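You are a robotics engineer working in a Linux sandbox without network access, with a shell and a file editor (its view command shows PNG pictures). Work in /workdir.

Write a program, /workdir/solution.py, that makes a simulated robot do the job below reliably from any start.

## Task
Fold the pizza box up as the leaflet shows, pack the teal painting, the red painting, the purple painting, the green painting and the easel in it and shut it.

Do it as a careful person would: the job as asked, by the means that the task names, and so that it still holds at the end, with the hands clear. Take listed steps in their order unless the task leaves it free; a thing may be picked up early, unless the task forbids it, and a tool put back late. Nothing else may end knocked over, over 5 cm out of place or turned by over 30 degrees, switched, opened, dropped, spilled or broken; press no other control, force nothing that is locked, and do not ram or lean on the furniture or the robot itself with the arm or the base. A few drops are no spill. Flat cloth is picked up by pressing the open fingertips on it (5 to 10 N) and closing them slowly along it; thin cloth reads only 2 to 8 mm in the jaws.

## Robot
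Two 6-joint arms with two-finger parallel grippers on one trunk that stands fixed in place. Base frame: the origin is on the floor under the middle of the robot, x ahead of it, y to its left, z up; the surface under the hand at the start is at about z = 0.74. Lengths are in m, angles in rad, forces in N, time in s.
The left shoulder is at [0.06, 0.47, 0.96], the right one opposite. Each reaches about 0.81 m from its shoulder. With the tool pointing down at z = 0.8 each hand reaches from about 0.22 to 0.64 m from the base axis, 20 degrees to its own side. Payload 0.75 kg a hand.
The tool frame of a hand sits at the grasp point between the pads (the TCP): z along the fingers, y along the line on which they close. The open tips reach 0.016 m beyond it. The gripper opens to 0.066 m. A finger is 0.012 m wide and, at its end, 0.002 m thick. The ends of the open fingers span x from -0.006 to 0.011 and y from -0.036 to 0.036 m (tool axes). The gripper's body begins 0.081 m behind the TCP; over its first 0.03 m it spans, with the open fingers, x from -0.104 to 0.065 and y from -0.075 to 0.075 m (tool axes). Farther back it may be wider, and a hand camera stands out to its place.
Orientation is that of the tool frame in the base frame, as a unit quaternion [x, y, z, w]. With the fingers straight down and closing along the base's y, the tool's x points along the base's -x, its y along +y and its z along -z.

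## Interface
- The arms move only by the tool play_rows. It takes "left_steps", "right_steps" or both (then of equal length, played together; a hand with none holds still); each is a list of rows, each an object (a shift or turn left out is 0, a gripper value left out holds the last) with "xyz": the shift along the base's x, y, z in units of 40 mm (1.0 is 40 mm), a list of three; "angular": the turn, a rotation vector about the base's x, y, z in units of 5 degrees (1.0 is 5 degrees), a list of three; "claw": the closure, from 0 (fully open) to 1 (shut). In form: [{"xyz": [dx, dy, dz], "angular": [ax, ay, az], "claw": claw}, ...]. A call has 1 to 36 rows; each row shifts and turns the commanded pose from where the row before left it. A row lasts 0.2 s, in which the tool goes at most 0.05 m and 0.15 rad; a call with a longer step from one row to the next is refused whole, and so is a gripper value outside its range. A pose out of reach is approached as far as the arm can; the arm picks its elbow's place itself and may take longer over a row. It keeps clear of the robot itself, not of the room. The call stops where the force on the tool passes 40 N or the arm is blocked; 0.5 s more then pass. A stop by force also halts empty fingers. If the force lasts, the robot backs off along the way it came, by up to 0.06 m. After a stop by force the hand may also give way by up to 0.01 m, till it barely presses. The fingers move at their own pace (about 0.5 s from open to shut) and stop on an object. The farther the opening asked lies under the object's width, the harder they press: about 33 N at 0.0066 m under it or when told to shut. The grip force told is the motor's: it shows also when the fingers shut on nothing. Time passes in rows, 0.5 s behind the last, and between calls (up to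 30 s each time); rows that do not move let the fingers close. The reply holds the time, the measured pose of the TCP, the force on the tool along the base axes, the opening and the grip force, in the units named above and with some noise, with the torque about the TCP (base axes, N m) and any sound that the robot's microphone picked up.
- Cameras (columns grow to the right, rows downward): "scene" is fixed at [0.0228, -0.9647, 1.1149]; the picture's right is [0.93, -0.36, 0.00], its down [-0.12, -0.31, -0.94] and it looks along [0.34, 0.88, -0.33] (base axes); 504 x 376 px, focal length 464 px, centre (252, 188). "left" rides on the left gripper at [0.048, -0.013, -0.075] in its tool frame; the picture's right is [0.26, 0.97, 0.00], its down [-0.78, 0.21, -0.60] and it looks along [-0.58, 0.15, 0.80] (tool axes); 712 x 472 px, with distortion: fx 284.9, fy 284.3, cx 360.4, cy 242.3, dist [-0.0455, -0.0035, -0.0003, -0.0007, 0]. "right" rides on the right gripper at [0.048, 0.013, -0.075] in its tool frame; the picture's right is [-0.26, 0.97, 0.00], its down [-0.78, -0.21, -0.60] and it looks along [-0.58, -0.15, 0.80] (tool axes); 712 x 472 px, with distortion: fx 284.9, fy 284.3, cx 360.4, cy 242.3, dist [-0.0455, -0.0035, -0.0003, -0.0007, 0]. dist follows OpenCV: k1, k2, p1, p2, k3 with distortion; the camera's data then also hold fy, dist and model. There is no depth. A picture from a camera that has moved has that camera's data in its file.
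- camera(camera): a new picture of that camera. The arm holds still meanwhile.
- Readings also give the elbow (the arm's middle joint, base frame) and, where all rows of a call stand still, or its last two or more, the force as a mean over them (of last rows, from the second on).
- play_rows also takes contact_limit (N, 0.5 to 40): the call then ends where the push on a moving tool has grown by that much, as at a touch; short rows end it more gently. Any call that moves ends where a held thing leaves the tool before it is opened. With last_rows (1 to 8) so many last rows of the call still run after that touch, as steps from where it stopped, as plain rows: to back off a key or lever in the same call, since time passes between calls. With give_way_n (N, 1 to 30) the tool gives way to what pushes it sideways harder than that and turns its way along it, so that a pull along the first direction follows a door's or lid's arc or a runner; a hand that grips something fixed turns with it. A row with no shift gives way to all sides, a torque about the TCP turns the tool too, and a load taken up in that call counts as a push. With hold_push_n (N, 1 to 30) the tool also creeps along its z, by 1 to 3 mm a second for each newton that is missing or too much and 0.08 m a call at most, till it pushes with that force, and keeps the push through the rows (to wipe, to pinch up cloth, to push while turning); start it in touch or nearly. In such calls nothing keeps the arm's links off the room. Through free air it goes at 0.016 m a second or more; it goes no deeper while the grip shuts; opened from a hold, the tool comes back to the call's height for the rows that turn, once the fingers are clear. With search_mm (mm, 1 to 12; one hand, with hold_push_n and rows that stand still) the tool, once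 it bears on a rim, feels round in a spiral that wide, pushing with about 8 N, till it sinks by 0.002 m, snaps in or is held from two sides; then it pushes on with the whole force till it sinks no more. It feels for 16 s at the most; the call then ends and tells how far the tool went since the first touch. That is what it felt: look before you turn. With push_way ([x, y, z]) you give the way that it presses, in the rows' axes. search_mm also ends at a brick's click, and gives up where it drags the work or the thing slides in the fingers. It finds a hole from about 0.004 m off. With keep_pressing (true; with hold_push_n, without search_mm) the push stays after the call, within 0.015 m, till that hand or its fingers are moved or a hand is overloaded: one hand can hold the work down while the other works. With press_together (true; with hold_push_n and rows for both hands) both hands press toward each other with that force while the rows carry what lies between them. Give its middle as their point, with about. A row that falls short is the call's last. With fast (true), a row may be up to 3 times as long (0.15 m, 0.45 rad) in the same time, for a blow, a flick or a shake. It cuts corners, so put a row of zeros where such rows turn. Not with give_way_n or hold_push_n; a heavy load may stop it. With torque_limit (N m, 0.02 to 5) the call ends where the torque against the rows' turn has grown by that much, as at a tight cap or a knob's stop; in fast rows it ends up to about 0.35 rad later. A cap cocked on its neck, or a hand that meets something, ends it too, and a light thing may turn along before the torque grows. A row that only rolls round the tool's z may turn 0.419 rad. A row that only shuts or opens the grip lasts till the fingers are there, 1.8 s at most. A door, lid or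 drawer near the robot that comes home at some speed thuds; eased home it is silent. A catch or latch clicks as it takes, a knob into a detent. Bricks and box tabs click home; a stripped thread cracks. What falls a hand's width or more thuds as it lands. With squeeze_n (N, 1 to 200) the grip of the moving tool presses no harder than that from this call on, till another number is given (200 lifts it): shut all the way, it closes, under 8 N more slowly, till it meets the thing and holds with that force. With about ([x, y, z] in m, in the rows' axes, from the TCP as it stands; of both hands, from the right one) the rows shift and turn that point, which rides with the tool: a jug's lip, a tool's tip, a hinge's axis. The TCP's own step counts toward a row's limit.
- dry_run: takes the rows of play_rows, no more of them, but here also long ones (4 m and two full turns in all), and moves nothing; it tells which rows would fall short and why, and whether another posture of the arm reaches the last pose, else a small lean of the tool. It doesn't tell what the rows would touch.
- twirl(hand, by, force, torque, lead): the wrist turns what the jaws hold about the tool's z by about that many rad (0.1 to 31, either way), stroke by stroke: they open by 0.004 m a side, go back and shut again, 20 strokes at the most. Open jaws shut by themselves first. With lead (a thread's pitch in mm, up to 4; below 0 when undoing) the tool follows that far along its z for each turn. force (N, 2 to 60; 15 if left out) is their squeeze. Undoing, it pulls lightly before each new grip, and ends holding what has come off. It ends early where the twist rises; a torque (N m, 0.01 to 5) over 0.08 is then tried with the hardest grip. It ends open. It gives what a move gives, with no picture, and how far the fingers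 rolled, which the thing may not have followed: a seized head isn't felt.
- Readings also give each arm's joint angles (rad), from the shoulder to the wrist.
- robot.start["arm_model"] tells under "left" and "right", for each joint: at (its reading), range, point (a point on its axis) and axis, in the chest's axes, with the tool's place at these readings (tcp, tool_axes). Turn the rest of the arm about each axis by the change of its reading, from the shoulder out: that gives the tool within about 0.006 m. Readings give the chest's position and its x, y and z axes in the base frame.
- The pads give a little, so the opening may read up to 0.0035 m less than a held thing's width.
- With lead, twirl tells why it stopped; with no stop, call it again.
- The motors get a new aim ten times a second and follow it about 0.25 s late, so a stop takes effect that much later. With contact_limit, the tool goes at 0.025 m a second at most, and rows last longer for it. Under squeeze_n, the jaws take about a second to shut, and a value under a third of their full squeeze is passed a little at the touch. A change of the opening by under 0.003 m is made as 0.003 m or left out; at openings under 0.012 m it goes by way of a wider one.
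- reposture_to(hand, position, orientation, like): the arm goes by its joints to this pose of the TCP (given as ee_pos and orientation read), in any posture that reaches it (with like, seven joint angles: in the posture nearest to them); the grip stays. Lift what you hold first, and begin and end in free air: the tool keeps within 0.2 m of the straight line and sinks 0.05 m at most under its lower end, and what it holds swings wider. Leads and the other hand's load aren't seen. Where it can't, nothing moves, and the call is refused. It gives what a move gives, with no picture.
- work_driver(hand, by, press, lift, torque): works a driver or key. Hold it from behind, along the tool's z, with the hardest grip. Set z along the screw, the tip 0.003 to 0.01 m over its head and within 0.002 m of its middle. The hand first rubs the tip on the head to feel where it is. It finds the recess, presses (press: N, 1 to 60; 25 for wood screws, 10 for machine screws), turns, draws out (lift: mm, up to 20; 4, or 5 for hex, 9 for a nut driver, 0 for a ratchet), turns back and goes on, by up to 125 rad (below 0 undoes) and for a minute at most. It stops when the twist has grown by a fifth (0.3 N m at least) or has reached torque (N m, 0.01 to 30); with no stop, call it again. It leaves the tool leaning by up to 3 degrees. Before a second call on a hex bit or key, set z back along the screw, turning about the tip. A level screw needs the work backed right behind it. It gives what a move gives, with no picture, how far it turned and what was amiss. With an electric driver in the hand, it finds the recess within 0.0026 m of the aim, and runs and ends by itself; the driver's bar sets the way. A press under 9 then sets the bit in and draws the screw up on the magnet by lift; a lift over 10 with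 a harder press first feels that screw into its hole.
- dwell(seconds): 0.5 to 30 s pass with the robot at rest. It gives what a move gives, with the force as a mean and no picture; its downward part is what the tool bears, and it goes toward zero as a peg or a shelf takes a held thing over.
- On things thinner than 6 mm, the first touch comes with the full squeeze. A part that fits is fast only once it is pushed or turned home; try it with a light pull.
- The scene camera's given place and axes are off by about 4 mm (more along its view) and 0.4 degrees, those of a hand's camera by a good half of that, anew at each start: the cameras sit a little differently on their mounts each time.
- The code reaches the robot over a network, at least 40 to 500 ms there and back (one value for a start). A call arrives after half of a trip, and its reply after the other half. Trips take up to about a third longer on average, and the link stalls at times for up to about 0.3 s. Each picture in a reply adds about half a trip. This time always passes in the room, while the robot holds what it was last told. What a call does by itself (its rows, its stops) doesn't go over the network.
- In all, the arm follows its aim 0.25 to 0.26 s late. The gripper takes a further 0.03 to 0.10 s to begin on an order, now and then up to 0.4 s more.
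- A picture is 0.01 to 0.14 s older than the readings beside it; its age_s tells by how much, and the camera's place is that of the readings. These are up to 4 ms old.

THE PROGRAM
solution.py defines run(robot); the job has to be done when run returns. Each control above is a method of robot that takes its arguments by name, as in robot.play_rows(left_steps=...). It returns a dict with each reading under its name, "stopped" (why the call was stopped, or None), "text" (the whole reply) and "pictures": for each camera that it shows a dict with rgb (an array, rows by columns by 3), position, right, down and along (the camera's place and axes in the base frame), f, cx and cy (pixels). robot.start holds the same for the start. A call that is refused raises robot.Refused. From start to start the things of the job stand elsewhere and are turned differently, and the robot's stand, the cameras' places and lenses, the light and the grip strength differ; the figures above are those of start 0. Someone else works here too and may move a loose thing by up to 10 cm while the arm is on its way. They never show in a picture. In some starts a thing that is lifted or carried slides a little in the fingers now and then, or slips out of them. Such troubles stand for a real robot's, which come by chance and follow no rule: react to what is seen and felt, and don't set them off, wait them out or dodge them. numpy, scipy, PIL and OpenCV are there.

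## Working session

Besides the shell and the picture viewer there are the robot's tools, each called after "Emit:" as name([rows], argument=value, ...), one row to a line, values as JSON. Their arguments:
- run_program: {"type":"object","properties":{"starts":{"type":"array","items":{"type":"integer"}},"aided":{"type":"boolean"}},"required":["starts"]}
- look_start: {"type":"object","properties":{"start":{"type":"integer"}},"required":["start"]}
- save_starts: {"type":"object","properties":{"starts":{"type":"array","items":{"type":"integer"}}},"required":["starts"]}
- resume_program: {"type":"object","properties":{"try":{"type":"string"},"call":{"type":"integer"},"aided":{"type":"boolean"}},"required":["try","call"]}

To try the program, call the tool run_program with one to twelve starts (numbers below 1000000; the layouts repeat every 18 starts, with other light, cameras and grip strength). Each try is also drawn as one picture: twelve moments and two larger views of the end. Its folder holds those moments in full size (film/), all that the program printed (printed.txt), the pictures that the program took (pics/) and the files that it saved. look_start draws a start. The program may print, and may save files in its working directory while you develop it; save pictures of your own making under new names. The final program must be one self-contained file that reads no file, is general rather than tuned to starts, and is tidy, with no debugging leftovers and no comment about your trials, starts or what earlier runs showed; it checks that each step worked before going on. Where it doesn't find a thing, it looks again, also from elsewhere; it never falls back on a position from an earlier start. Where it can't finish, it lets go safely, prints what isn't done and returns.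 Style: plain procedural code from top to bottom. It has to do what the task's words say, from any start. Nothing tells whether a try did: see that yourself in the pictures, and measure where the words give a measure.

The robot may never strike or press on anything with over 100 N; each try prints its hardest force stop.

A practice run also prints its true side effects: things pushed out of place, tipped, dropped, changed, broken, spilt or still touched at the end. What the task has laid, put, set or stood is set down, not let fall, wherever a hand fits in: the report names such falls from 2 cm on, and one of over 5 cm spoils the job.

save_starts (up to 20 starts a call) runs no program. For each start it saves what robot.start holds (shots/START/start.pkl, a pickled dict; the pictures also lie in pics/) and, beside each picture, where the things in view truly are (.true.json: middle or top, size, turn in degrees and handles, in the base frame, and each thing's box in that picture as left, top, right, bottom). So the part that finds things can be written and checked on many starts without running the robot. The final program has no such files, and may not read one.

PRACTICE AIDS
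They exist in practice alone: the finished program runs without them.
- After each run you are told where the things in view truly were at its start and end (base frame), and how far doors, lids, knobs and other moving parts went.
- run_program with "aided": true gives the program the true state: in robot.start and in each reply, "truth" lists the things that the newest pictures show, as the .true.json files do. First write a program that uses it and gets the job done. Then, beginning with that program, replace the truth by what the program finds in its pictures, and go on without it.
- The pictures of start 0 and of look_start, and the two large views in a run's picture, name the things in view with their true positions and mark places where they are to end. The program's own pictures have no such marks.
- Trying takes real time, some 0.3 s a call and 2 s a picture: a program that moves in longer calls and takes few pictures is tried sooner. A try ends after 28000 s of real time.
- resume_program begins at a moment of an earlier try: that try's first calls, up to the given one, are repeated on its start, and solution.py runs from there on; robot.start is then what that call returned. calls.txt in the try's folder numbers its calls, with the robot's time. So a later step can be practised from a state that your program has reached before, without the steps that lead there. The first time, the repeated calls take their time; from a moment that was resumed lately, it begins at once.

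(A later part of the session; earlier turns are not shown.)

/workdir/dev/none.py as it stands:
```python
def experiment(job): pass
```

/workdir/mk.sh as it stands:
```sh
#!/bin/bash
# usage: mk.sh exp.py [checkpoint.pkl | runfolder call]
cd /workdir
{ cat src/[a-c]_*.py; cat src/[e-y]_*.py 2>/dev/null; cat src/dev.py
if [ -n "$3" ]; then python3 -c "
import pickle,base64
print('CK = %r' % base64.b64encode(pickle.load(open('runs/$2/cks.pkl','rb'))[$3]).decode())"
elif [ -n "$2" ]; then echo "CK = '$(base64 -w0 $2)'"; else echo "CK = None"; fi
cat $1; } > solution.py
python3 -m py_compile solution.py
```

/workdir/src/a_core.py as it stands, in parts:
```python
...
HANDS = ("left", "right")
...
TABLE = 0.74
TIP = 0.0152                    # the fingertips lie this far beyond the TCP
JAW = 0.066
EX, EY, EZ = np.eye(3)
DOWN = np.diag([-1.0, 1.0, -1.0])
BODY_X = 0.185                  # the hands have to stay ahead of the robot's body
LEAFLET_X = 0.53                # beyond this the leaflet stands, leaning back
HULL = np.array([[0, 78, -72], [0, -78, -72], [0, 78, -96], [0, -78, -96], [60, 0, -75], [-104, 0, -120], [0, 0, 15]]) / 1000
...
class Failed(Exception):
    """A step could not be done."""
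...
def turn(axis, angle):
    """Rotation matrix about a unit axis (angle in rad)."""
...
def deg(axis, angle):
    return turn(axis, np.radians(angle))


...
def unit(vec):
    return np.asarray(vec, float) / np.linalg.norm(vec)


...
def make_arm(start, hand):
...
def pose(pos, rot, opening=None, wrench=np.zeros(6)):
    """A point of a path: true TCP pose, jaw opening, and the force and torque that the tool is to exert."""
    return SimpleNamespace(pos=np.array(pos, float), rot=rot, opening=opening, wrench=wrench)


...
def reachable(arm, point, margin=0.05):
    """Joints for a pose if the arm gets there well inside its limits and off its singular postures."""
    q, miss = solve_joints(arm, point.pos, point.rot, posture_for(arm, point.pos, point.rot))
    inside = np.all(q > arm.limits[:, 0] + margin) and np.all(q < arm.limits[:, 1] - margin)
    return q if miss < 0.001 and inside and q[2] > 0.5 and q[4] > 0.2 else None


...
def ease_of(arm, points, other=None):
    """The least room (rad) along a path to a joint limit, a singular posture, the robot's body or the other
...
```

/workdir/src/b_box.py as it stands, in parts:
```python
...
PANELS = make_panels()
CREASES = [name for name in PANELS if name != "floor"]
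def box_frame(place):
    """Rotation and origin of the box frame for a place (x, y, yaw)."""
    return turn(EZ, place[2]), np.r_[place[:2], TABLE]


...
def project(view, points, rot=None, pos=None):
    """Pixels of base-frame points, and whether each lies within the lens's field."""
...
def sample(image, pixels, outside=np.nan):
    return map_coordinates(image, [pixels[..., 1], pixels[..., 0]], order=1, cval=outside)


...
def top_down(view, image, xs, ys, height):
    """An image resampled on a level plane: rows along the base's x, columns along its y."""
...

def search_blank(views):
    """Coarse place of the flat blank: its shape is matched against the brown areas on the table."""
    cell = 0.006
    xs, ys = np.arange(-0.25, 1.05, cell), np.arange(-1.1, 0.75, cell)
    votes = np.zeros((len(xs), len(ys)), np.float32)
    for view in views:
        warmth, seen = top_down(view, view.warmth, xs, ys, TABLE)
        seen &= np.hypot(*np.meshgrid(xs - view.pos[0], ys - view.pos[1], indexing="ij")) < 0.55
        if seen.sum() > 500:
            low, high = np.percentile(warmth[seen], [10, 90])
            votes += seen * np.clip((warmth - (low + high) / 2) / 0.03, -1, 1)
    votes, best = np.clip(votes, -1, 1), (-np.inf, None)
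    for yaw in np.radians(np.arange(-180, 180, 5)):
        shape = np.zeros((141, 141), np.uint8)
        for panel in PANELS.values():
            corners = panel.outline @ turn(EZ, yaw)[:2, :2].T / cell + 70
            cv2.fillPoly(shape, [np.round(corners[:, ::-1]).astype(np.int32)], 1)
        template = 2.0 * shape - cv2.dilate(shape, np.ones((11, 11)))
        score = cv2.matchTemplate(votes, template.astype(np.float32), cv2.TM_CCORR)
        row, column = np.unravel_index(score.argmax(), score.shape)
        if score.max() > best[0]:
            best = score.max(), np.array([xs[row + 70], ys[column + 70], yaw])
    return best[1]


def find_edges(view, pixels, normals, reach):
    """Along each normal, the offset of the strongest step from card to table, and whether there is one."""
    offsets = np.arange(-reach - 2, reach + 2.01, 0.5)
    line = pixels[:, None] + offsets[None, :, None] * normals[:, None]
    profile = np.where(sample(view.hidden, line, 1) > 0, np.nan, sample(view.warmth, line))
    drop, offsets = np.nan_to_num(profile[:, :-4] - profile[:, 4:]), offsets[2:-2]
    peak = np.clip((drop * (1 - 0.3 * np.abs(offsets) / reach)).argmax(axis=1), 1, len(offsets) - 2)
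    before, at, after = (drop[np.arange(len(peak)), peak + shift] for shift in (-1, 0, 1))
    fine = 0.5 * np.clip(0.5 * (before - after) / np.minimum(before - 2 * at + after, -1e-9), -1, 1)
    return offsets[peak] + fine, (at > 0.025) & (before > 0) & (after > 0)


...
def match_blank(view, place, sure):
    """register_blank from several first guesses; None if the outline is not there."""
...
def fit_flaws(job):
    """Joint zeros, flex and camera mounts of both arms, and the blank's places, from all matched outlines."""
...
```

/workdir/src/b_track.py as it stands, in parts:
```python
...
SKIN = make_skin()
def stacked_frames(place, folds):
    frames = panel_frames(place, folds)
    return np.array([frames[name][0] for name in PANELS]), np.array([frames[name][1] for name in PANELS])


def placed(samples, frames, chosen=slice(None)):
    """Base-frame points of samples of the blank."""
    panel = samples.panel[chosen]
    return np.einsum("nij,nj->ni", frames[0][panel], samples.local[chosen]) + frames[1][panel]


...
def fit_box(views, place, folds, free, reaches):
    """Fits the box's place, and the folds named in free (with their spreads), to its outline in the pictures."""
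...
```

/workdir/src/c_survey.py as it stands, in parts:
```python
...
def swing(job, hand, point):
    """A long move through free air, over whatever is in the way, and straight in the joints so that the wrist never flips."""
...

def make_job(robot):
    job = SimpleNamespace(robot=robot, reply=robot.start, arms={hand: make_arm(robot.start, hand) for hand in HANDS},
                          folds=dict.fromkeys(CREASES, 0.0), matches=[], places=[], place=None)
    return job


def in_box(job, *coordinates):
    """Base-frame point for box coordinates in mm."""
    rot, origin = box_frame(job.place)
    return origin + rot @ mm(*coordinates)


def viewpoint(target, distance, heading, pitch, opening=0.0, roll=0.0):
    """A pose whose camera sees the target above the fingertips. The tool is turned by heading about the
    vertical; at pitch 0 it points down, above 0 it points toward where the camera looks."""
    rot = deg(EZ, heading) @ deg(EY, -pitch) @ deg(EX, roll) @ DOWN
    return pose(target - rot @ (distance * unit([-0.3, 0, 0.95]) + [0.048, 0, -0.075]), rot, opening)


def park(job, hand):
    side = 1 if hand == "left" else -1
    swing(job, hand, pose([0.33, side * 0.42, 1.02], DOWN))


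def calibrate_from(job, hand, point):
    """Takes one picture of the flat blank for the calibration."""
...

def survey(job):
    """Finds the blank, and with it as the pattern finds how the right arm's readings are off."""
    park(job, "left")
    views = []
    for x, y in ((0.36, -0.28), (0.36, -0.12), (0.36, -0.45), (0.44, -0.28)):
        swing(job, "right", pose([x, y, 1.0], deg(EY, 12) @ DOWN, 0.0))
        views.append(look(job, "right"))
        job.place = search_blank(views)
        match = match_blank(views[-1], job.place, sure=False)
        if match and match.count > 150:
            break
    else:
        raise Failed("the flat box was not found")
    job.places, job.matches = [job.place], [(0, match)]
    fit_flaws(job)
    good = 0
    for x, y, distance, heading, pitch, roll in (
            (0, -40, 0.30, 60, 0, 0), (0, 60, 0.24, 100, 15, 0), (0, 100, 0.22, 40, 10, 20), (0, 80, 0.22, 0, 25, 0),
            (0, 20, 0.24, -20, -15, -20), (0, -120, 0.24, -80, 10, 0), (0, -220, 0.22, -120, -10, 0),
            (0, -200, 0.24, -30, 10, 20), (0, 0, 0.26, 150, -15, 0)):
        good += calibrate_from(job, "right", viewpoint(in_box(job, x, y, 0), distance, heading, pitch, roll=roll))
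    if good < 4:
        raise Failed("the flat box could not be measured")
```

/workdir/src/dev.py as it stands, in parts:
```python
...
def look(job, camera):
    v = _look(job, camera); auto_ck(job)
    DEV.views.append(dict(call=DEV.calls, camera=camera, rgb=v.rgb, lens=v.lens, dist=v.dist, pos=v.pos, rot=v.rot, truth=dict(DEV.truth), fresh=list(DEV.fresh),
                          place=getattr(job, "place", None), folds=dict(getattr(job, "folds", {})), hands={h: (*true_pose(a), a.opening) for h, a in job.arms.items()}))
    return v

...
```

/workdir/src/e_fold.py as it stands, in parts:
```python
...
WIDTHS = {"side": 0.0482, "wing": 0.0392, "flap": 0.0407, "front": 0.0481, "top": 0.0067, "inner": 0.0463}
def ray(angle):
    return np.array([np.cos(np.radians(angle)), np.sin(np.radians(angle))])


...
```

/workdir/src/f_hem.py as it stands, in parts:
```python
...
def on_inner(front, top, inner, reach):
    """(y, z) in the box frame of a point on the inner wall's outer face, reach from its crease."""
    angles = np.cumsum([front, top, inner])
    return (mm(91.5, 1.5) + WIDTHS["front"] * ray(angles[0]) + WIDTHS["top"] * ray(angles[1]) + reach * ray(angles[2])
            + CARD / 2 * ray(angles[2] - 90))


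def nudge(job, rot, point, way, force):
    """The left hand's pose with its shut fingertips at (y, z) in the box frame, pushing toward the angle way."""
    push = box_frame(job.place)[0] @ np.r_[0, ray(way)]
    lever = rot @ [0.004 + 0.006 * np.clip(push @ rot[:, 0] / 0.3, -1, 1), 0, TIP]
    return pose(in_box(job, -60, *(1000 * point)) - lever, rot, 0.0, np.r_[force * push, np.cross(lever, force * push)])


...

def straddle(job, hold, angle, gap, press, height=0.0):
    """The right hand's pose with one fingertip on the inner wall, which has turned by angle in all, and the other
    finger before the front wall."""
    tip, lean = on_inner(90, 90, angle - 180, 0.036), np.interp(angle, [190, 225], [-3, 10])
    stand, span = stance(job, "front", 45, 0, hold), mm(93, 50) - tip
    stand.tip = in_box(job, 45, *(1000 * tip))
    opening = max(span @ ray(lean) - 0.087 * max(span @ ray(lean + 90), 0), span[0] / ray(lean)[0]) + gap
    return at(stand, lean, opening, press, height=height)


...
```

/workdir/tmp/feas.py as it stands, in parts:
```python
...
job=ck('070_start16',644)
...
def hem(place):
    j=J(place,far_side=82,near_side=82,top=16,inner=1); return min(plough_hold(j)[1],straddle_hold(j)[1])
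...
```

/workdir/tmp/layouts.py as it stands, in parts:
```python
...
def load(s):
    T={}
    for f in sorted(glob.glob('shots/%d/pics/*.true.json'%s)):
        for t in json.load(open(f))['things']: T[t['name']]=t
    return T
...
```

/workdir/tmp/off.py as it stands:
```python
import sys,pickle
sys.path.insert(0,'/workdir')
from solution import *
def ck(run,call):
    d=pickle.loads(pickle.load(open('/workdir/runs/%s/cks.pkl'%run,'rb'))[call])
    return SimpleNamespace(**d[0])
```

```bash
cd /workdir; paste tmp/f1.txt tmp/f2.txt
```

```text
## far	## top
yaw -15  y:  -340  -300  -260  -220  -180  -140	yaw -15  y:  -340  -300  -260  -220  -180  -140
   x 340   0.15  0.22  0.29  0.36  0.44  0.41	   x 340   0.23  0.21  0.19  0.19  0.19  0.00
   x 360   0.16  0.23  0.30  0.37  0.43  0.36	   x 360   0.27  0.25  0.23  0.22  0.15 -0.99
   x 380   0.18  0.25  0.31  0.38  0.38  0.31	   x 380   0.30  0.28  0.26  0.22  0.08 -0.99
   x 400   0.18  0.25  0.32  0.38  0.32  0.25	   x 400   0.34  0.31  0.28  0.18 -0.99 -0.99
   x 420   0.19  0.25  0.32  0.32  0.26  0.17	   x 420   0.37  0.33  0.23  0.10 -0.99 -0.99
   x 440   0.20  0.26  0.31  0.26  0.18  0.07	   x 440   0.35  0.27  0.16 -0.99 -0.99 -0.99
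yaw 0  y:  -340  -300  -260  -220  -180  -140	yaw 0  y:  -340  -300  -260  -220  -180  -140
   x 340   0.07  0.11  0.18  0.24  0.31  0.34	   x 340   0.31  0.31  0.31  0.31  0.27  0.14
   x 360   0.06  0.12  0.18  0.24  0.31  0.29	   x 360   0.35  0.35  0.35  0.34  0.23  0.08
   x 380   0.06  0.11  0.17  0.24  0.31  0.22	   x 380   0.39  0.39  0.38  0.31  0.18 -0.99
   x 400   0.06  0.11  0.17  0.24  0.25  0.14	   x 400   0.43  0.43  0.37  0.27  0.12 -0.99
   x 420   0.06  0.11  0.18  0.25  0.17  0.07	   x 420   0.47  0.42  0.33  0.22  0.08 -0.99
   x 440   0.08  0.12  0.18  0.20  0.10 -0.99	   x 440   0.45  0.37  0.28  0.15 -0.99 -0.99
yaw 15  y:  -340  -300  -260  -220  -180  -140	yaw 15  y:  -340  -300  -260  -220  -180  -140
   x 340   0.04  0.00  0.06  0.11  0.17  0.24	   x 340   0.36  0.38  0.40  0.42  0.37  0.24
   x 360   0.07  0.13  0.05  0.10  0.17  0.22	   x 360   0.40  0.42  0.44  0.44  0.34  0.20
   x 380   0.11  0.16  0.05  0.10  0.16  0.16	   x 380   0.44  0.46  0.48  0.41  0.30  0.16
   x 400   0.13  0.19  0.06  0.10  0.15  0.07	   x 400   0.48  0.50  0.47  0.38  0.26  0.10
   x 420   0.13  0.01  0.08  0.10  0.11 -0.99	   x 420   0.50  0.50  0.44  0.34  0.22  0.02
   x 440   0.12  0.04  0.10  0.08 -0.99 -0.99	   x 440   0.50  0.48  0.40  0.30  0.16 -0.99
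## near	## fw
yaw -15  y:  -340  -300  -260  -220  -180  -140	yaw -15  y:  -340  -300  -260  -220  -180  -140
   x 340  -0.77 -0.77 -0.77 -0.77 -0.77 -0.77	   x 340  -0.10 -0.12 -0.06  0.02  0.07  0.11
   x 360  -0.37 -0.37 -0.37 -0.37 -0.37 -0.37	   x 360  -0.09 -0.11 -0.06  0.01  0.07  0.11
   x 380   0.03  0.03  0.03  0.03  0.03  0.03	   x 380  -0.07 -0.08 -0.04  0.01  0.07  0.12
   x 400   0.24  0.30  0.37  0.38  0.33  0.26	   x 400  -0.03 -0.04 -0.02  0.01  0.08  0.12
   x 420   0.27  0.33  0.39  0.34  0.28  0.22	   x 420   0.01 -0.00  0.02  0.03  0.09  0.14
   x 440   0.30  0.36  0.35  0.30  0.25  0.17	   x 440   0.05  0.04  0.00  0.05  0.09  0.16
yaw 0  y:  -340  -300  -260  -220  -180  -140	yaw 0  y:  -340  -300  -260  -220  -180  -140
   x 340  -0.92 -0.92 -0.92 -0.92 -0.92 -0.92	   x 340   0.01 -0.02 -0.06 -0.05 -0.01  0.02
   x 360  -0.52 -0.52 -0.52 -0.52 -0.52 -0.52	   x 360   0.02  0.01 -0.02 -0.01  0.02  0.04
   x 380  -0.12 -0.12 -0.12 -0.12 -0.12 -0.12	   x 380   0.01  0.05  0.02  0.03  0.06  0.03
   x 400   0.18  0.23  0.28  0.28  0.28  0.23	   x 400   0.00  0.09  0.06  0.07  0.09  0.02
   x 420   0.21  0.26  0.31  0.32  0.26  0.18	   x 420   0.00  0.13  0.10  0.11  0.13  0.02
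   x 440   0.24  0.29  0.32  0.26  0.20  0.11	   x 440   0.01  0.16  0.10  0.11  0.17  0.03
yaw 15  y:  -340  -300  -260  -220  -180  -140	yaw 15  y:  -340  -300  -260  -220  -180  -140
   x 340  -0.77 -0.77 -0.77 -0.77 -0.77 -0.77	   x 340   0.12  0.07  0.01  0.08  0.08  0.10
   x 360  -0.37 -0.37 -0.37 -0.37 -0.37 -0.37	   x 360   0.12  0.07  0.01  0.12  0.11  0.10
   x 380   0.03  0.03  0.03  0.03  0.03  0.03	   x 380   0.13  0.08  0.02  0.16  0.12  0.10
   x 400   0.14  0.18  0.23  0.29  0.27  0.19	   x 400   0.14  0.09  0.04  0.19  0.12  0.09
   x 420   0.17  0.21  0.26  0.29  0.22  0.13	   x 420   0.16  0.10  0.07  0.03  0.01  0.02
   x 440   0.21  0.25  0.29  0.24  0.16  0.10	   x 440   0.16  0.10  0.10  0.07  0.06  0.06
## ears	## nw
yaw -15  y:  -340  -300  -260  -220  -180  -140	yaw -15  y:  -340  -300  -260  -220  -180  -140
   x 340  -0.93 -0.93 -0.93 -0.89 -0.89 -0.89	   x 340  -0.99 -0.99 -0.99 -0.99 -0.99 -0.99
   x 360  -0.53 -0.53 -0.53 -0.49 -0.49 -0.49	   x 360  -0.99 -0.99 -0.99 -0.99 -0.99 -0.99
   x 380  -0.13 -0.13 -0.13 -0.13 -0.09 -0.99	   x 380  -0.89 -0.89 -0.89 -0.89 -0.89 -0.89
   x 400   0.27  0.27  0.27  0.22 -0.01 -0.99	   x 400  -0.49 -0.49 -0.49 -0.49 -0.49 -0.49
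   x 420   0.34  0.33  0.25  0.12 -0.99 -0.99	   x 420  -0.09 -0.09 -0.09 -0.09 -0.09 -0.09
   x 440   0.33  0.26  0.15 -0.99 -0.99 -0.99	   x 440   0.09  0.08  0.09  0.11  0.15  0.20
yaw 0  y:  -340  -300  -260  -220  -180  -140	yaw 0  y:  -340  -300  -260  -220  -180  -140
   x 340  -0.41 -0.41 -0.41 -0.41 -0.41 -0.41	   x 340  -0.68 -0.68 -0.68 -0.68 -0.68 -0.68
   x 360  -0.01 -0.01 -0.01 -0.01 -0.01 -0.01	   x 360  -0.28 -0.28 -0.28 -0.28 -0.28 -0.28
   x 380   0.32  0.33  0.35  0.30  0.17 -0.99	   x 380   0.10  0.09  0.07  0.07  0.10  0.10
   x 400   0.35  0.36  0.34  0.23  0.02 -0.99	   x 400   0.15  0.12  0.10  0.11  0.13  0.16
   x 420   0.38  0.36  0.27  0.15 -0.99 -0.99	   x 420   0.19  0.16  0.14  0.15  0.16  0.20
   x 440   0.37  0.30  0.19 -0.99 -0.99 -0.99	   x 440   0.22  0.20  0.18  0.19  0.20  0.23
yaw 15  y:  -340  -300  -260  -220  -180  -140	yaw 15  y:  -340  -300  -260  -220  -180  -140
   x 340  -0.93 -0.93 -0.93 -0.93 -0.93 -0.93	   x 340   0.20  0.15  0.13  0.11  0.12  0.14
   x 360  -0.53 -0.53 -0.53 -0.53 -0.53 -0.53	   x 360   0.23  0.19  0.16  0.15  0.15  0.17
   x 380  -0.13 -0.13 -0.13 -0.13 -0.13 -0.99	   x 380   0.26  0.23  0.20  0.19  0.19  0.21
   x 400   0.27  0.27  0.27  0.27  0.13 -0.99	   x 400   0.30  0.26  0.24  0.23  0.23  0.25
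   x 420   0.44  0.42  0.33  0.21 -0.99 -0.99	   x 420   0.33  0.30  0.28  0.27  0.27  0.29
   x 440   0.44  0.36  0.26  0.12 -0.99 -0.99	   x 440   0.29  0.30  0.30  0.29  0.28  0.25
## hem	## flap
yaw -15  y:  -340  -300  -260  -220  -180  -140	yaw -15  y:  -340  -300  -260  -220  -180  -140
   x 340  -0.99  0.02  0.11  0.28  0.36  0.33	   x 340   0.23  0.22  0.19  0.17  0.14  0.12
   x 360  -0.99 -0.99  0.12  0.24  0.36  0.37	   x 360   0.27  0.25  0.23  0.21  0.18  0.16
   x 380  -0.99 -0.99  0.10  0.20  0.33  0.42	   x 380   0.31  0.29  0.26  0.24  0.21  0.19
   x 400  -0.99 -0.99  0.11  0.14  0.29  0.38	   x 400   0.34  0.32  0.30  0.28  0.25  0.23
   x 420  -0.99 -0.99  0.06  0.15  0.24  0.32	   x 420   0.38  0.36  0.34  0.32  0.29  0.27
   x 440  -0.99 -0.99 -0.99  0.14  0.19  0.24	   x 440   0.42  0.40  0.38  0.35  0.33  0.31
yaw 0  y:  -340  -300  -260  -220  -180  -140	yaw 0  y:  -340  -300  -260  -220  -180  -140
   x 340  -0.99 -0.99  0.11  0.19  0.21  0.23	   x 340   0.31  0.31  0.32  0.32  0.31  0.31
   x 360  -0.99 -0.99  0.12  0.22  0.24  0.12	   x 360   0.35  0.35  0.35  0.36  0.35  0.35
   x 380  -0.99 -0.99  0.10  0.11  0.13  0.15	   x 380   0.39  0.39  0.39  0.40  0.39  0.39
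   x 400  -0.99 -0.99  0.07  0.14  0.16  0.18	   x 400   0.43  0.44  0.43  0.44  0.43  0.43
   x 420  -0.99 -0.99  0.00  0.16  0.18  0.21	   x 420   0.47  0.48  0.48  0.48  0.48  0.47
   x 440  -0.99 -0.99 -0.99  0.11  0.21  0.24	   x 440   0.50  0.50  0.50  0.50  0.50  0.50
yaw 15  y:  -340  -300  -260  -220  -180  -140	yaw 15  y:  -340  -300  -260  -220  -180  -140
   x 340  -0.99 -0.99 -0.99 -0.99 -0.99 -0.99	   x 340   0.36  0.38  0.40  0.43  0.45  0.47
   x 360  -0.99 -0.99 -0.69 -0.69 -0.69 -0.69	   x 360   0.39  0.42  0.44  0.47  0.49  0.50
   x 380  -0.99 -0.99 -0.32 -0.29 -0.29 -0.29	   x 380   0.43  0.46  0.48  0.50  0.50  0.50
   x 400  -0.99 -0.99 -0.03 -0.00  0.02  0.04	   x 400   0.47  0.50  0.50  0.50  0.50  0.50
   x 420  -0.99 -0.99 -0.99  0.13  0.10  0.12	   x 420   0.45  0.49  0.50  0.50  0.50  0.50
   x 440  -0.99 -0.99 -0.99  0.09  0.11  0.10	   x 440   0.39  0.44  0.47  0.49  0.50  0.47
```

```bash
cd /workdir; python3 - <<'EOF'
s=open('src/f_hem.py').read()
old=s[s.index('def nudge'):s.index('def straddle(')]
s=s.replace(old,'''def nudge(job, heading, tilt, point, way, force):
    """The left hand's pose with its shut fingertips at (y, z) in the box frame, pushing toward the angle way."""
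    box_rot = box_frame(job.place)[0]
    rot, push = box_rot @ deg(EZ, heading - 90) @ deg(EY, -tilt) @ DOWN, box_rot @ np.r_[0, ray(way)]
    lever = rot @ [0.004 + 0.006 * np.clip(push @ rot[:, 0] / 0.3, -1, 1), 0, TIP]
    return pose(in_box(job, -60, *(1000 * point)) - lever, rot, 0.0, np.r_[force * push, np.cross(lever, force * push)])


def plough(job, heading, tilt):
    """The left hand's way to the inner wall's edge, and on from there: it gets under the edge, pushes the front wall up
    and lays the inner wall over the ears, ending at the given tilt."""
    rest = np.array([job.folds["top"], job.folds["inner"]])
    bent, inner = rest * [1.35, 1.3] + [8, 7], rest[1] * 1.6 + 12

    def nose(front, folds, depth, ahead):
        return on_inner(front, *folds, WIDTHS["inner"]) - depth * ray(max(front + sum(folds), 72)) - [ahead, 0]

    edge = on_inner(0, *rest, WIDTHS["inner"])
    way = [(39, np.array([edge[0] + gap, z]), 180, 0) for gap, z in ((0.03, 0.07), (0.012, 0.02), (0.006, max(edge[1] - 0.004, 0.009)))]
    path = [(39, nose(0, rest + t * (bent - rest), 0.004, 0.001 + 0.001 * t), 180, 2) for t in np.linspace(0, 1, 4)]
    for front in range(3, 91, 3):
        tip = nose(front, bent, np.interp(front, [0, 20, 70], [0.004, 0.008, 0.02]), np.interp(front, [0, 60], [0.002, 0]))
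        path.append((np.interp(front, [10, 80], [39, tilt]), tip, max(front + sum(bent) + 90, 162), 3))
    for top in np.r_[np.arange(bent[0], 90, 4), 90]:
        path.append((tilt, on_inner(90, top, inner, 0.026), min(190 + top + inner, 270), min(4 + (top - bent[0]) / 2, 9)))
    path += [(tilt, on_inner(90, 90, angle, 0.026), 270, 11) for angle in np.linspace(inner, max(inner, 20), 3)]
    return [[nudge(job, heading, *stage) for stage in stages] for stages in (way, path)]


def plough_hold(job):
    """The left hand's heading and tilt that leave its arm room, and that room."""
    options = []
    for tilt in (40, 48, 56):
        for heading in (15, 0):
            way, path = plough(job, heading, tilt)
            options.append((ease_of(job.arms["left"], way + path[::4] + path[-1:]), (heading, tilt)))
            if options[-1][0] > 0.12:
                return options[-1][::-1]
    return max(options)[::-1]


''')
open('src/f_hem.py','w').write(s)
EOF
./mk.sh dev/none.py
cat > tmp/boards.py <<'EOF'
import sys; sys.path.insert(0,'/workdir/tmp')
from feas import *
from layouts import load
def board(s):
    T=load(s)
    if 'mini painting board' in T:
        t=T['mini painting board']; return np.array(t['centre'][:2]),np.radians(t['yaw'])
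    P=np.array([T[n+' painting']['centre'][:2] for n in ('teal','red','purple','green')]); e=np.array(T['easel']['centre'][:2]); d=unit(e-P.mean(0))
    return P.mean(0)+0.047*d,np.arctan2(d[1],d[0])
def gap(place,b,pts):
    R,t=box_frame(place); l=(pts@R[:2,:2].T+t[:2]-b[0])@turn(EZ,b[1])[:2,:2]
    d=np.abs(l)-[0.15,0.11]; return (np.linalg.norm(np.maximum(d,0),axis=1)+np.minimum(d.max(1),0)).min()
if __name__=='__main__':
  T=load(0); print(T['mini painting board'],[ (n,T[n]['centre']) for n in T if 'ing' in n[-3:] or n=='easel'])
  front=np.array([(x,0.194) for x in np.linspace(-0.095,0.095,20)]+[(s*0.1,y) for s in(-1,1) for y in np.linspace(-0.1,0.19,20)])
  for yaw in (-15,0,10):
    print('yaw',yaw,[[round(hem(np.array([x/1e3,y/1e3,np.radians(yaw)])),2) for y in (-260,-280,-300,-320)] for x in (360,380,400)])
  for s in range(18):
    b=board(s); out=[]
    for yaw in (-15,0,10):
      for x in (0.36,0.39):
        ys=np.arange(-0.15,-0.4,-0.005); out.append(next(int(round(y*1e3)) for y in ys if gap([x,y,np.radians(yaw)],b,front)>0.02))
    print(s,b[0]*1e3,out)
EOF
python3 tmp/boards.py
```

```text
{'name': 'mini painting board', 'centre': [0.396, 0.275, 0.744], 'size': [0.22, 0.3, 0.009], 'yaw': 159.0, 'tilt': 0, 'foot_top_z': [0.74, 0.749], 'box': [170, 148, 256, 180]} [('teal painting', [0.472, 0.347, 0.757]), ('red painting', [0.388, 0.38, 0.757]), ('purple painting', [0.438, 0.259, 0.757]), ('green painting', [0.354, 0.291, 0.757]), ('easel', [0.362, 0.186, 0.758])]
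yaw -15 [[np.float64(0.16), np.float64(0.11), np.float64(0.02), np.float64(-1.01)], [np.float64(0.15), np.float64(0.07), np.float64(-1.01), np.float64(-1.01)], [np.float64(0.1), np.float64(0.01), np.float64(-1.01), np.float64(-1.0)]]
yaw 0 [[np.float64(0.14), np.float64(0.09), np.float64(0.0), np.float64(-1.0)], [np.float64(0.13), np.float64(0.06), np.float64(0.01), np.float64(-1.0)], [np.float64(0.09), np.float64(0.04), np.float64(-1.01), np.float64(-1.06)]]
yaw 10 [[np.float64(-0.23), np.float64(-0.23), np.float64(-0.47), np.float64(-1.02)], [np.float64(0.06), np.float64(0.07), np.float64(-1.01), np.float64(-1.07)], [np.float64(0.09), np.float64(0.02), np.float64(-1.02), np.float64(-1.01)]]
0 [396. 275.] [-150, -150, -150, -150, -150, -150]
1 [442. 249.] [-150, -150, -155, -155, -165, -165]
2 [570. 169.] [-170, -175, -185, -190, -180, -200]
3 [431. 170.] [-165, -165, -160, -165, -170, -175]
4 [407. 267.] [-150, -150, -150, -150, -150, -150]
5 [554. 100.] [-225, -240, -240, -250, -240, -250]
6 [400.  65.] [-340, -345, -325, -325, -325, -320]
7 [395. 124.] [-255, -260, -270, -270, -275, -285]
8 [524.9 171.4] [-200, -210, -195, -225, -175, -205]
9 [545. 219.] [-150, -150, -150, -150, -155, -160]
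10 [387. 143.] [-210, -205, -200, -195, -195, -190]
11 [442.  97.] [-295, -305, -305, -305, -320, -310]
12 [379. 302.] [-150, -150, -150, -150, -150, -150]
13 [427.  82.] [-255, -255, -245, -250, -260, -260]
14 [562.5 140.3] [-150, -150, -155, -165, -155, -165]
15 [534.9 184.3] [-180, -190, -195, -195, -175, -210]
16 [565.3 123.8] [-225, -230, -240, -240, -210, -255]
17 [419. 221.] [-165, -165, -150, -150, -160, -160]
```

```bash
cd /workdir; sed -i "s/np.radians(t\['yaw'\])/np.radians(t['yaw']+90)/; s/0.047\*d/0.044*d/; s/^  for yaw in (-15,0,10):\$/  for yaw in ():/" tmp/boards.py; sed -i 's/    for yaw in (-15,0,10):/    for yaw in (-15,0,10,17):/; s/for x in (0.36,0.39)/for x in (0.37,0.41)/' tmp/boards.py; python3 tmp/boards.py | tail -18
```

```text
0 [396. 275.] [-150, -150, -150, -150, -150, -150, -150, -150]
1 [442. 249.] [-150, -160, -150, -150, -150, -150, -150, -150]
2 [570. 169.] [-150, -150, -150, -150, -155, -160, -160, -165]
3 [431. 170.] [-205, -210, -200, -205, -210, -215, -215, -220]
4 [407. 267.] [-150, -150, -150, -150, -150, -150, -150, -150]
5 [554. 100.] [-190, -205, -200, -215, -200, -215, -200, -215]
6 [400.  65.] [-305, -295, -300, -295, -290, -280, -285, -275]
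7 [395. 124.] [-220, -230, -235, -245, -235, -250, -230, -245]
8 [527.  173.5] [-200, -210, -205, -225, -185, -225, -165, -205]
9 [545. 219.] [-150, -150, -150, -150, -150, -150, -150, -150]
10 [387. 143.] [-250, -245, -235, -235, -235, -230, -240, -235]
11 [442.  97.] [-295, -305, -290, -290, -290, -285, -295, -285]
12 [379. 302.] [-150, -150, -150, -150, -150, -150, -150, -150]
13 [427.  82.] [-295, -300, -290, -290, -300, -300, -305, -305]
14 [559.7 141.4] [-150, -160, -160, -175, -160, -175, -155, -170]
15 [535.4 181.3] [-185, -195, -200, -200, -205, -210, -150, -220]
16 [562.4 123. ] [-230, -240, -240, -240, -245, -250, -175, -260]
17 [419. 221.] [-150, -150, -150, -150, -150, -150, -150, -150]
```

```bash
cd /workdir; python3 - <<'EOF'
s=open('src/b_box.py').read()
old=s[s.index('def search_blank'):s.index('def find_edges')]
s=s.replace(old,'''def warm_share(view, warmth):
    """From -1 for the grey of the table to 1 for the brown of card or wood."""
    return np.clip((warmth - np.percentile(view.warmth[view.hidden == 0], 25) - 0.08) / 0.03, -1, 1)


def search_flat(views, outlines, box=None):
    """Coarse place of a flat brown shape: it is matched against the brown areas on the table, those of the box left out."""
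    cell = 0.006
    xs, ys = np.arange(-0.25, 1.15, cell), np.arange(-1.1, 0.95, cell)
    grid, votes = np.stack(np.meshgrid(xs, ys, indexing="ij"), axis=-1), np.zeros((len(xs), len(ys)), np.float32)
    for view in views:
        warmth, seen = top_down(view, view.warmth, xs, ys, TABLE)
        votes += (seen & (np.linalg.norm(grid - view.pos[:2], axis=2) < 0.55)) * warm_share(view, warmth)
    if box is not None:
        covered = np.zeros(votes.shape, np.uint8)
        covered[tuple(np.round((box[:, :2] - grid[0, 0]) / cell).astype(int).T)] = 1
        votes[(cv2.dilate(covered, np.ones((5, 5))) > 0) | (grid[..., 0] < BODY_X)] = -0.3
    votes, best = np.clip(votes, -1, 1), (-np.inf, None)
    for yaw in np.radians(np.arange(-180, 180, 3)):
        shape = np.zeros((141, 141), np.uint8)
        for outline in outlines:
            corners = outline @ turn(EZ, yaw)[:2, :2].T / cell + 70
            cv2.fillPoly(shape, [np.round(corners[:, ::-1]).astype(np.int32)], 1)
        template = 2.0 * shape - cv2.dilate(shape, np.ones((11, 11)))
        score = cv2.matchTemplate(votes, template.astype(np.float32), cv2.TM_CCORR) / np.abs(template).sum()
        row, column = np.unravel_index(score.argmax(), score.shape)
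        if score.max() > best[0]:
            best = score.max(), np.array([xs[row + 70], ys[column + 70], yaw])
    return best


''')
open('src/b_box.py','w').write(s)

s=open('src/b_track.py').read()
s+='''

def likely_places(views, place, folds):
    """The places near a place at which the box would cover the most brown and the least grey in the pictures."""
    skin, options = placed(SKIN, stacked_frames(np.zeros(3), folds), slice(0, None, 2)), []
    shifts = np.mgrid[-0.14:0.141:0.014, -0.14:0.141:0.014, 0:1].reshape(3, -1).T + np.r_[place[:2], 0]
    votes = [np.where(view.hidden > 0, 0, 2 * warm_share(view, view.warmth) - 1) for view in views]
    for yaw in place[2] + np.radians(np.arange(-42, 43, 7)):
        points, score = shifts[:, None] + skin @ turn(EZ, yaw).T, 0
        for view, vote in zip(views, votes):
            pixels, seen = project(view, points)
            score = score + (seen * sample(vote, pixels, 0)).sum(axis=1)
        options.append((score.max(), *shifts[score.argmax(), :2], yaw))
    return [np.array(option[1:]) for option in sorted(options, reverse=True)[:3]]
'''
open('src/b_track.py','w').write(s)

s=open('src/c_survey.py').read()
s=s[:s.index('def make_job')]+'''def make_job(robot):
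    return SimpleNamespace(robot=robot, reply=robot.start, arms={hand: make_arm(robot.start, hand) for hand in HANDS},
                           folds=dict.fromkeys(CREASES, 0.0), matches=[], places=[], place=None, board=None)


'''+s[s.index('def in_box'):s.index('def survey')]+'''def find_blank(job):
    views = []
    for x, y in ((0.36, -0.28), (0.36, -0.12), (0.36, -0.45), (0.44, -0.28)):
        swing(job, "right", pose([x, y, 1.0], deg(EY, 12) @ DOWN, 0.0))
        views.append(look(job, "right"))
        place = search_flat(views, [panel.outline for panel in PANELS.values()])[1]
        match = match_blank(views[-1], place, sure=False)
        if match and match.count > 150:
            job.places.append(place)
            job.matches.append((len(job.places) - 1, match))
            return fit_flaws(job)
    raise Failed("the flat box was not found")


def calibrate(job, hand, sights, wanted):
    """With the flat blank as the pattern, finds how an arm's readings are off."""
    for _ in range(2):
        good = 0
        for x, y, distance, heading, pitch, roll in sights:
            good += calibrate_from(job, hand, viewpoint(in_box(job, x, y, 0), distance, heading, pitch, roll=roll))
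            if good == wanted:
                break
        if good >= 4:
            return
        park(job, "left")
        find_blank(job)
    raise Failed("the flat box could not be measured")


def find_board(job):
    views = []
    for x, y in ((0.42, 0.05), (0.42, 0.28), (0.34, 0.15), (0.5, 0.18)):
        swing(job, "left", pose([x, y, 1.02], deg(EY, 5) @ DOWN, JAW))
        views.append(look(job, "left"))
        if len(views) > 1:
            score, job.board = search_flat(views, [BOARD[:2] * [[1, 1], [1, -1], [-1, -1], [-1, 1]] / 2],
                                           placed(SKIN, stacked_frames(job.place, job.folds)))
            print("board", score, job.board * [1e3, 1e3, 57.3])
            if score > 0.5:
                return
    raise Failed("the board with the paintings was not found")


def survey(job):
    """Finds the blank and the board, and calibrates both arms."""
    park(job, "left")
    find_blank(job)
    calibrate(job, "right", ((0, -40, 0.30, 60, 0, 0), (0, 60, 0.24, 100, 15, 0), (0, 100, 0.22, 40, 10, 20),
                             (0, 80, 0.22, 0, 25, 0), (0, 20, 0.24, -20, -15, -20), (0, -120, 0.24, -80, 10, 0),
                             (0, -220, 0.22, -120, -10, 0), (0, -200, 0.24, -30, 10, 20), (0, 0, 0.26, 150, -15, 0)), 9)
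    park(job, "right")
    calibrate(job, "left", ((0, 100, 0.3, -60, 10, 0), (0, 120, 0.24, -100, 20, 0), (0, 120, 0.22, -20, 10, -25),
                            (0, 130, 0.22, -70, 35, 0), (0, 150, 0.24, -130, 10, 20), (0, 150, 0.22, 20, 0, -30),
                            (0, 130, 0.24, -55, 42, 0), (0, 150, 0.26, -90, 35, -10), (0, 150, 0.26, -30, 30, -30),
                            (0, 150, 0.26, -110, 30, 25), (0, 160, 0.3, -70, 25, 0)), 7)
    find_board(job)
    park(job, "left")


def off_board(job, points):
    """How far points lie outside the board's outline (below 0: on the board)."""
    beyond = np.abs((points[..., :2] - job.board[:2]) @ turn(EZ, job.board[2])[:2, :2]) - BOARD[:2] / 2
    return np.linalg.norm(np.maximum(beyond, 0), axis=-1) + np.minimum(beyond.max(axis=-1), 0)


# ---------------------------------------------------------------- measuring the box

def best_fit(job, views, places, guesses, free):
    fits = [fit_box(views, place, {**job.folds, **guess}, free, (32, 16, 8, 4, 3)) for place in places for guess in guesses]
    return max(fits, key=lambda fit: fit.score - 5 * sum(max(-3 - fit.folds[name], 0) for name in free))


def adopt(job, fit):
    job.place, job.folds = fit.place, {name: max(angle, 0.0) for name, angle in fit.folds.items()}


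def overview(job, guesses=({},), free=None):
    """Looks at the whole box from above, and searches for it if it is not where it was."""
    views = []
    for x, y, heading in ((0, -70, 0), (0, -40, 60), (0, -120, -50), (60, 0, 20)):
        point = viewpoint(in_box(job, x, y, 0), 0.36, heading, 0, JAW)
        point.pos[0] = max(point.pos[0], 0.28)
        if reachable(job.arms["right"], point) is None:
            continue
        swing(job, "right", point)
        views.append(look(job, "right"))
        fit = best_fit(job, views, [job.place], guesses, free or {})
        if fit.share < 0.7:
            fit = best_fit(job, views, [job.place] + likely_places(views, job.place, job.folds), guesses, free or {})
        report(job, "overview", fit, free)
        if fit.share > 0.75 - 0.05 * len(views) and fit.count > 100:
            return adopt(job, fit)
    raise Failed("the box was not found")


def locate(job, hover, guesses=({},), free=None):
    """Measures the box from a pose close over the work. hover gives that pose; guesses are for the folds named in free."""
    for attempt in range(4):
        swing(job, "right", hover())
        fit = best_fit(job, [look(job, "right")], [job.place], guesses, free or {})
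        report(job, "locate", fit, free)
        if fit.share > 0.72 - 0.08 * attempt and fit.count > 35 and fit.doubt[:2].max() < 0.004:
            shift = np.linalg.norm(fit.place[:2] - job.place[:2])
            adopt(job, fit)
            if shift < 0.025:
                return
        else:
            overview(job, guesses, free)
    raise Failed("the box could not be measured")
'''
open('src/c_survey.py','w').write(s)
s=open('src/a_core.py').read()
s=s.replace('LEAFLET_X =','BOARD = np.array([0.3, 0.22, 0.009])\nLEAFLET_X =',1)
open('src/a_core.py','w').write(s)
EOF
grep -n "def locate" -A2 src/dev.py
```

```text
126:def locate(job, hand, *a, **k):
127-    look(job, hand); job.place, job.folds = gauged(job); DEV.views[-1]["true"] = job.place, dict(job.folds); auto_ck(job)
128-def say2(job,tag,h='right'):
```

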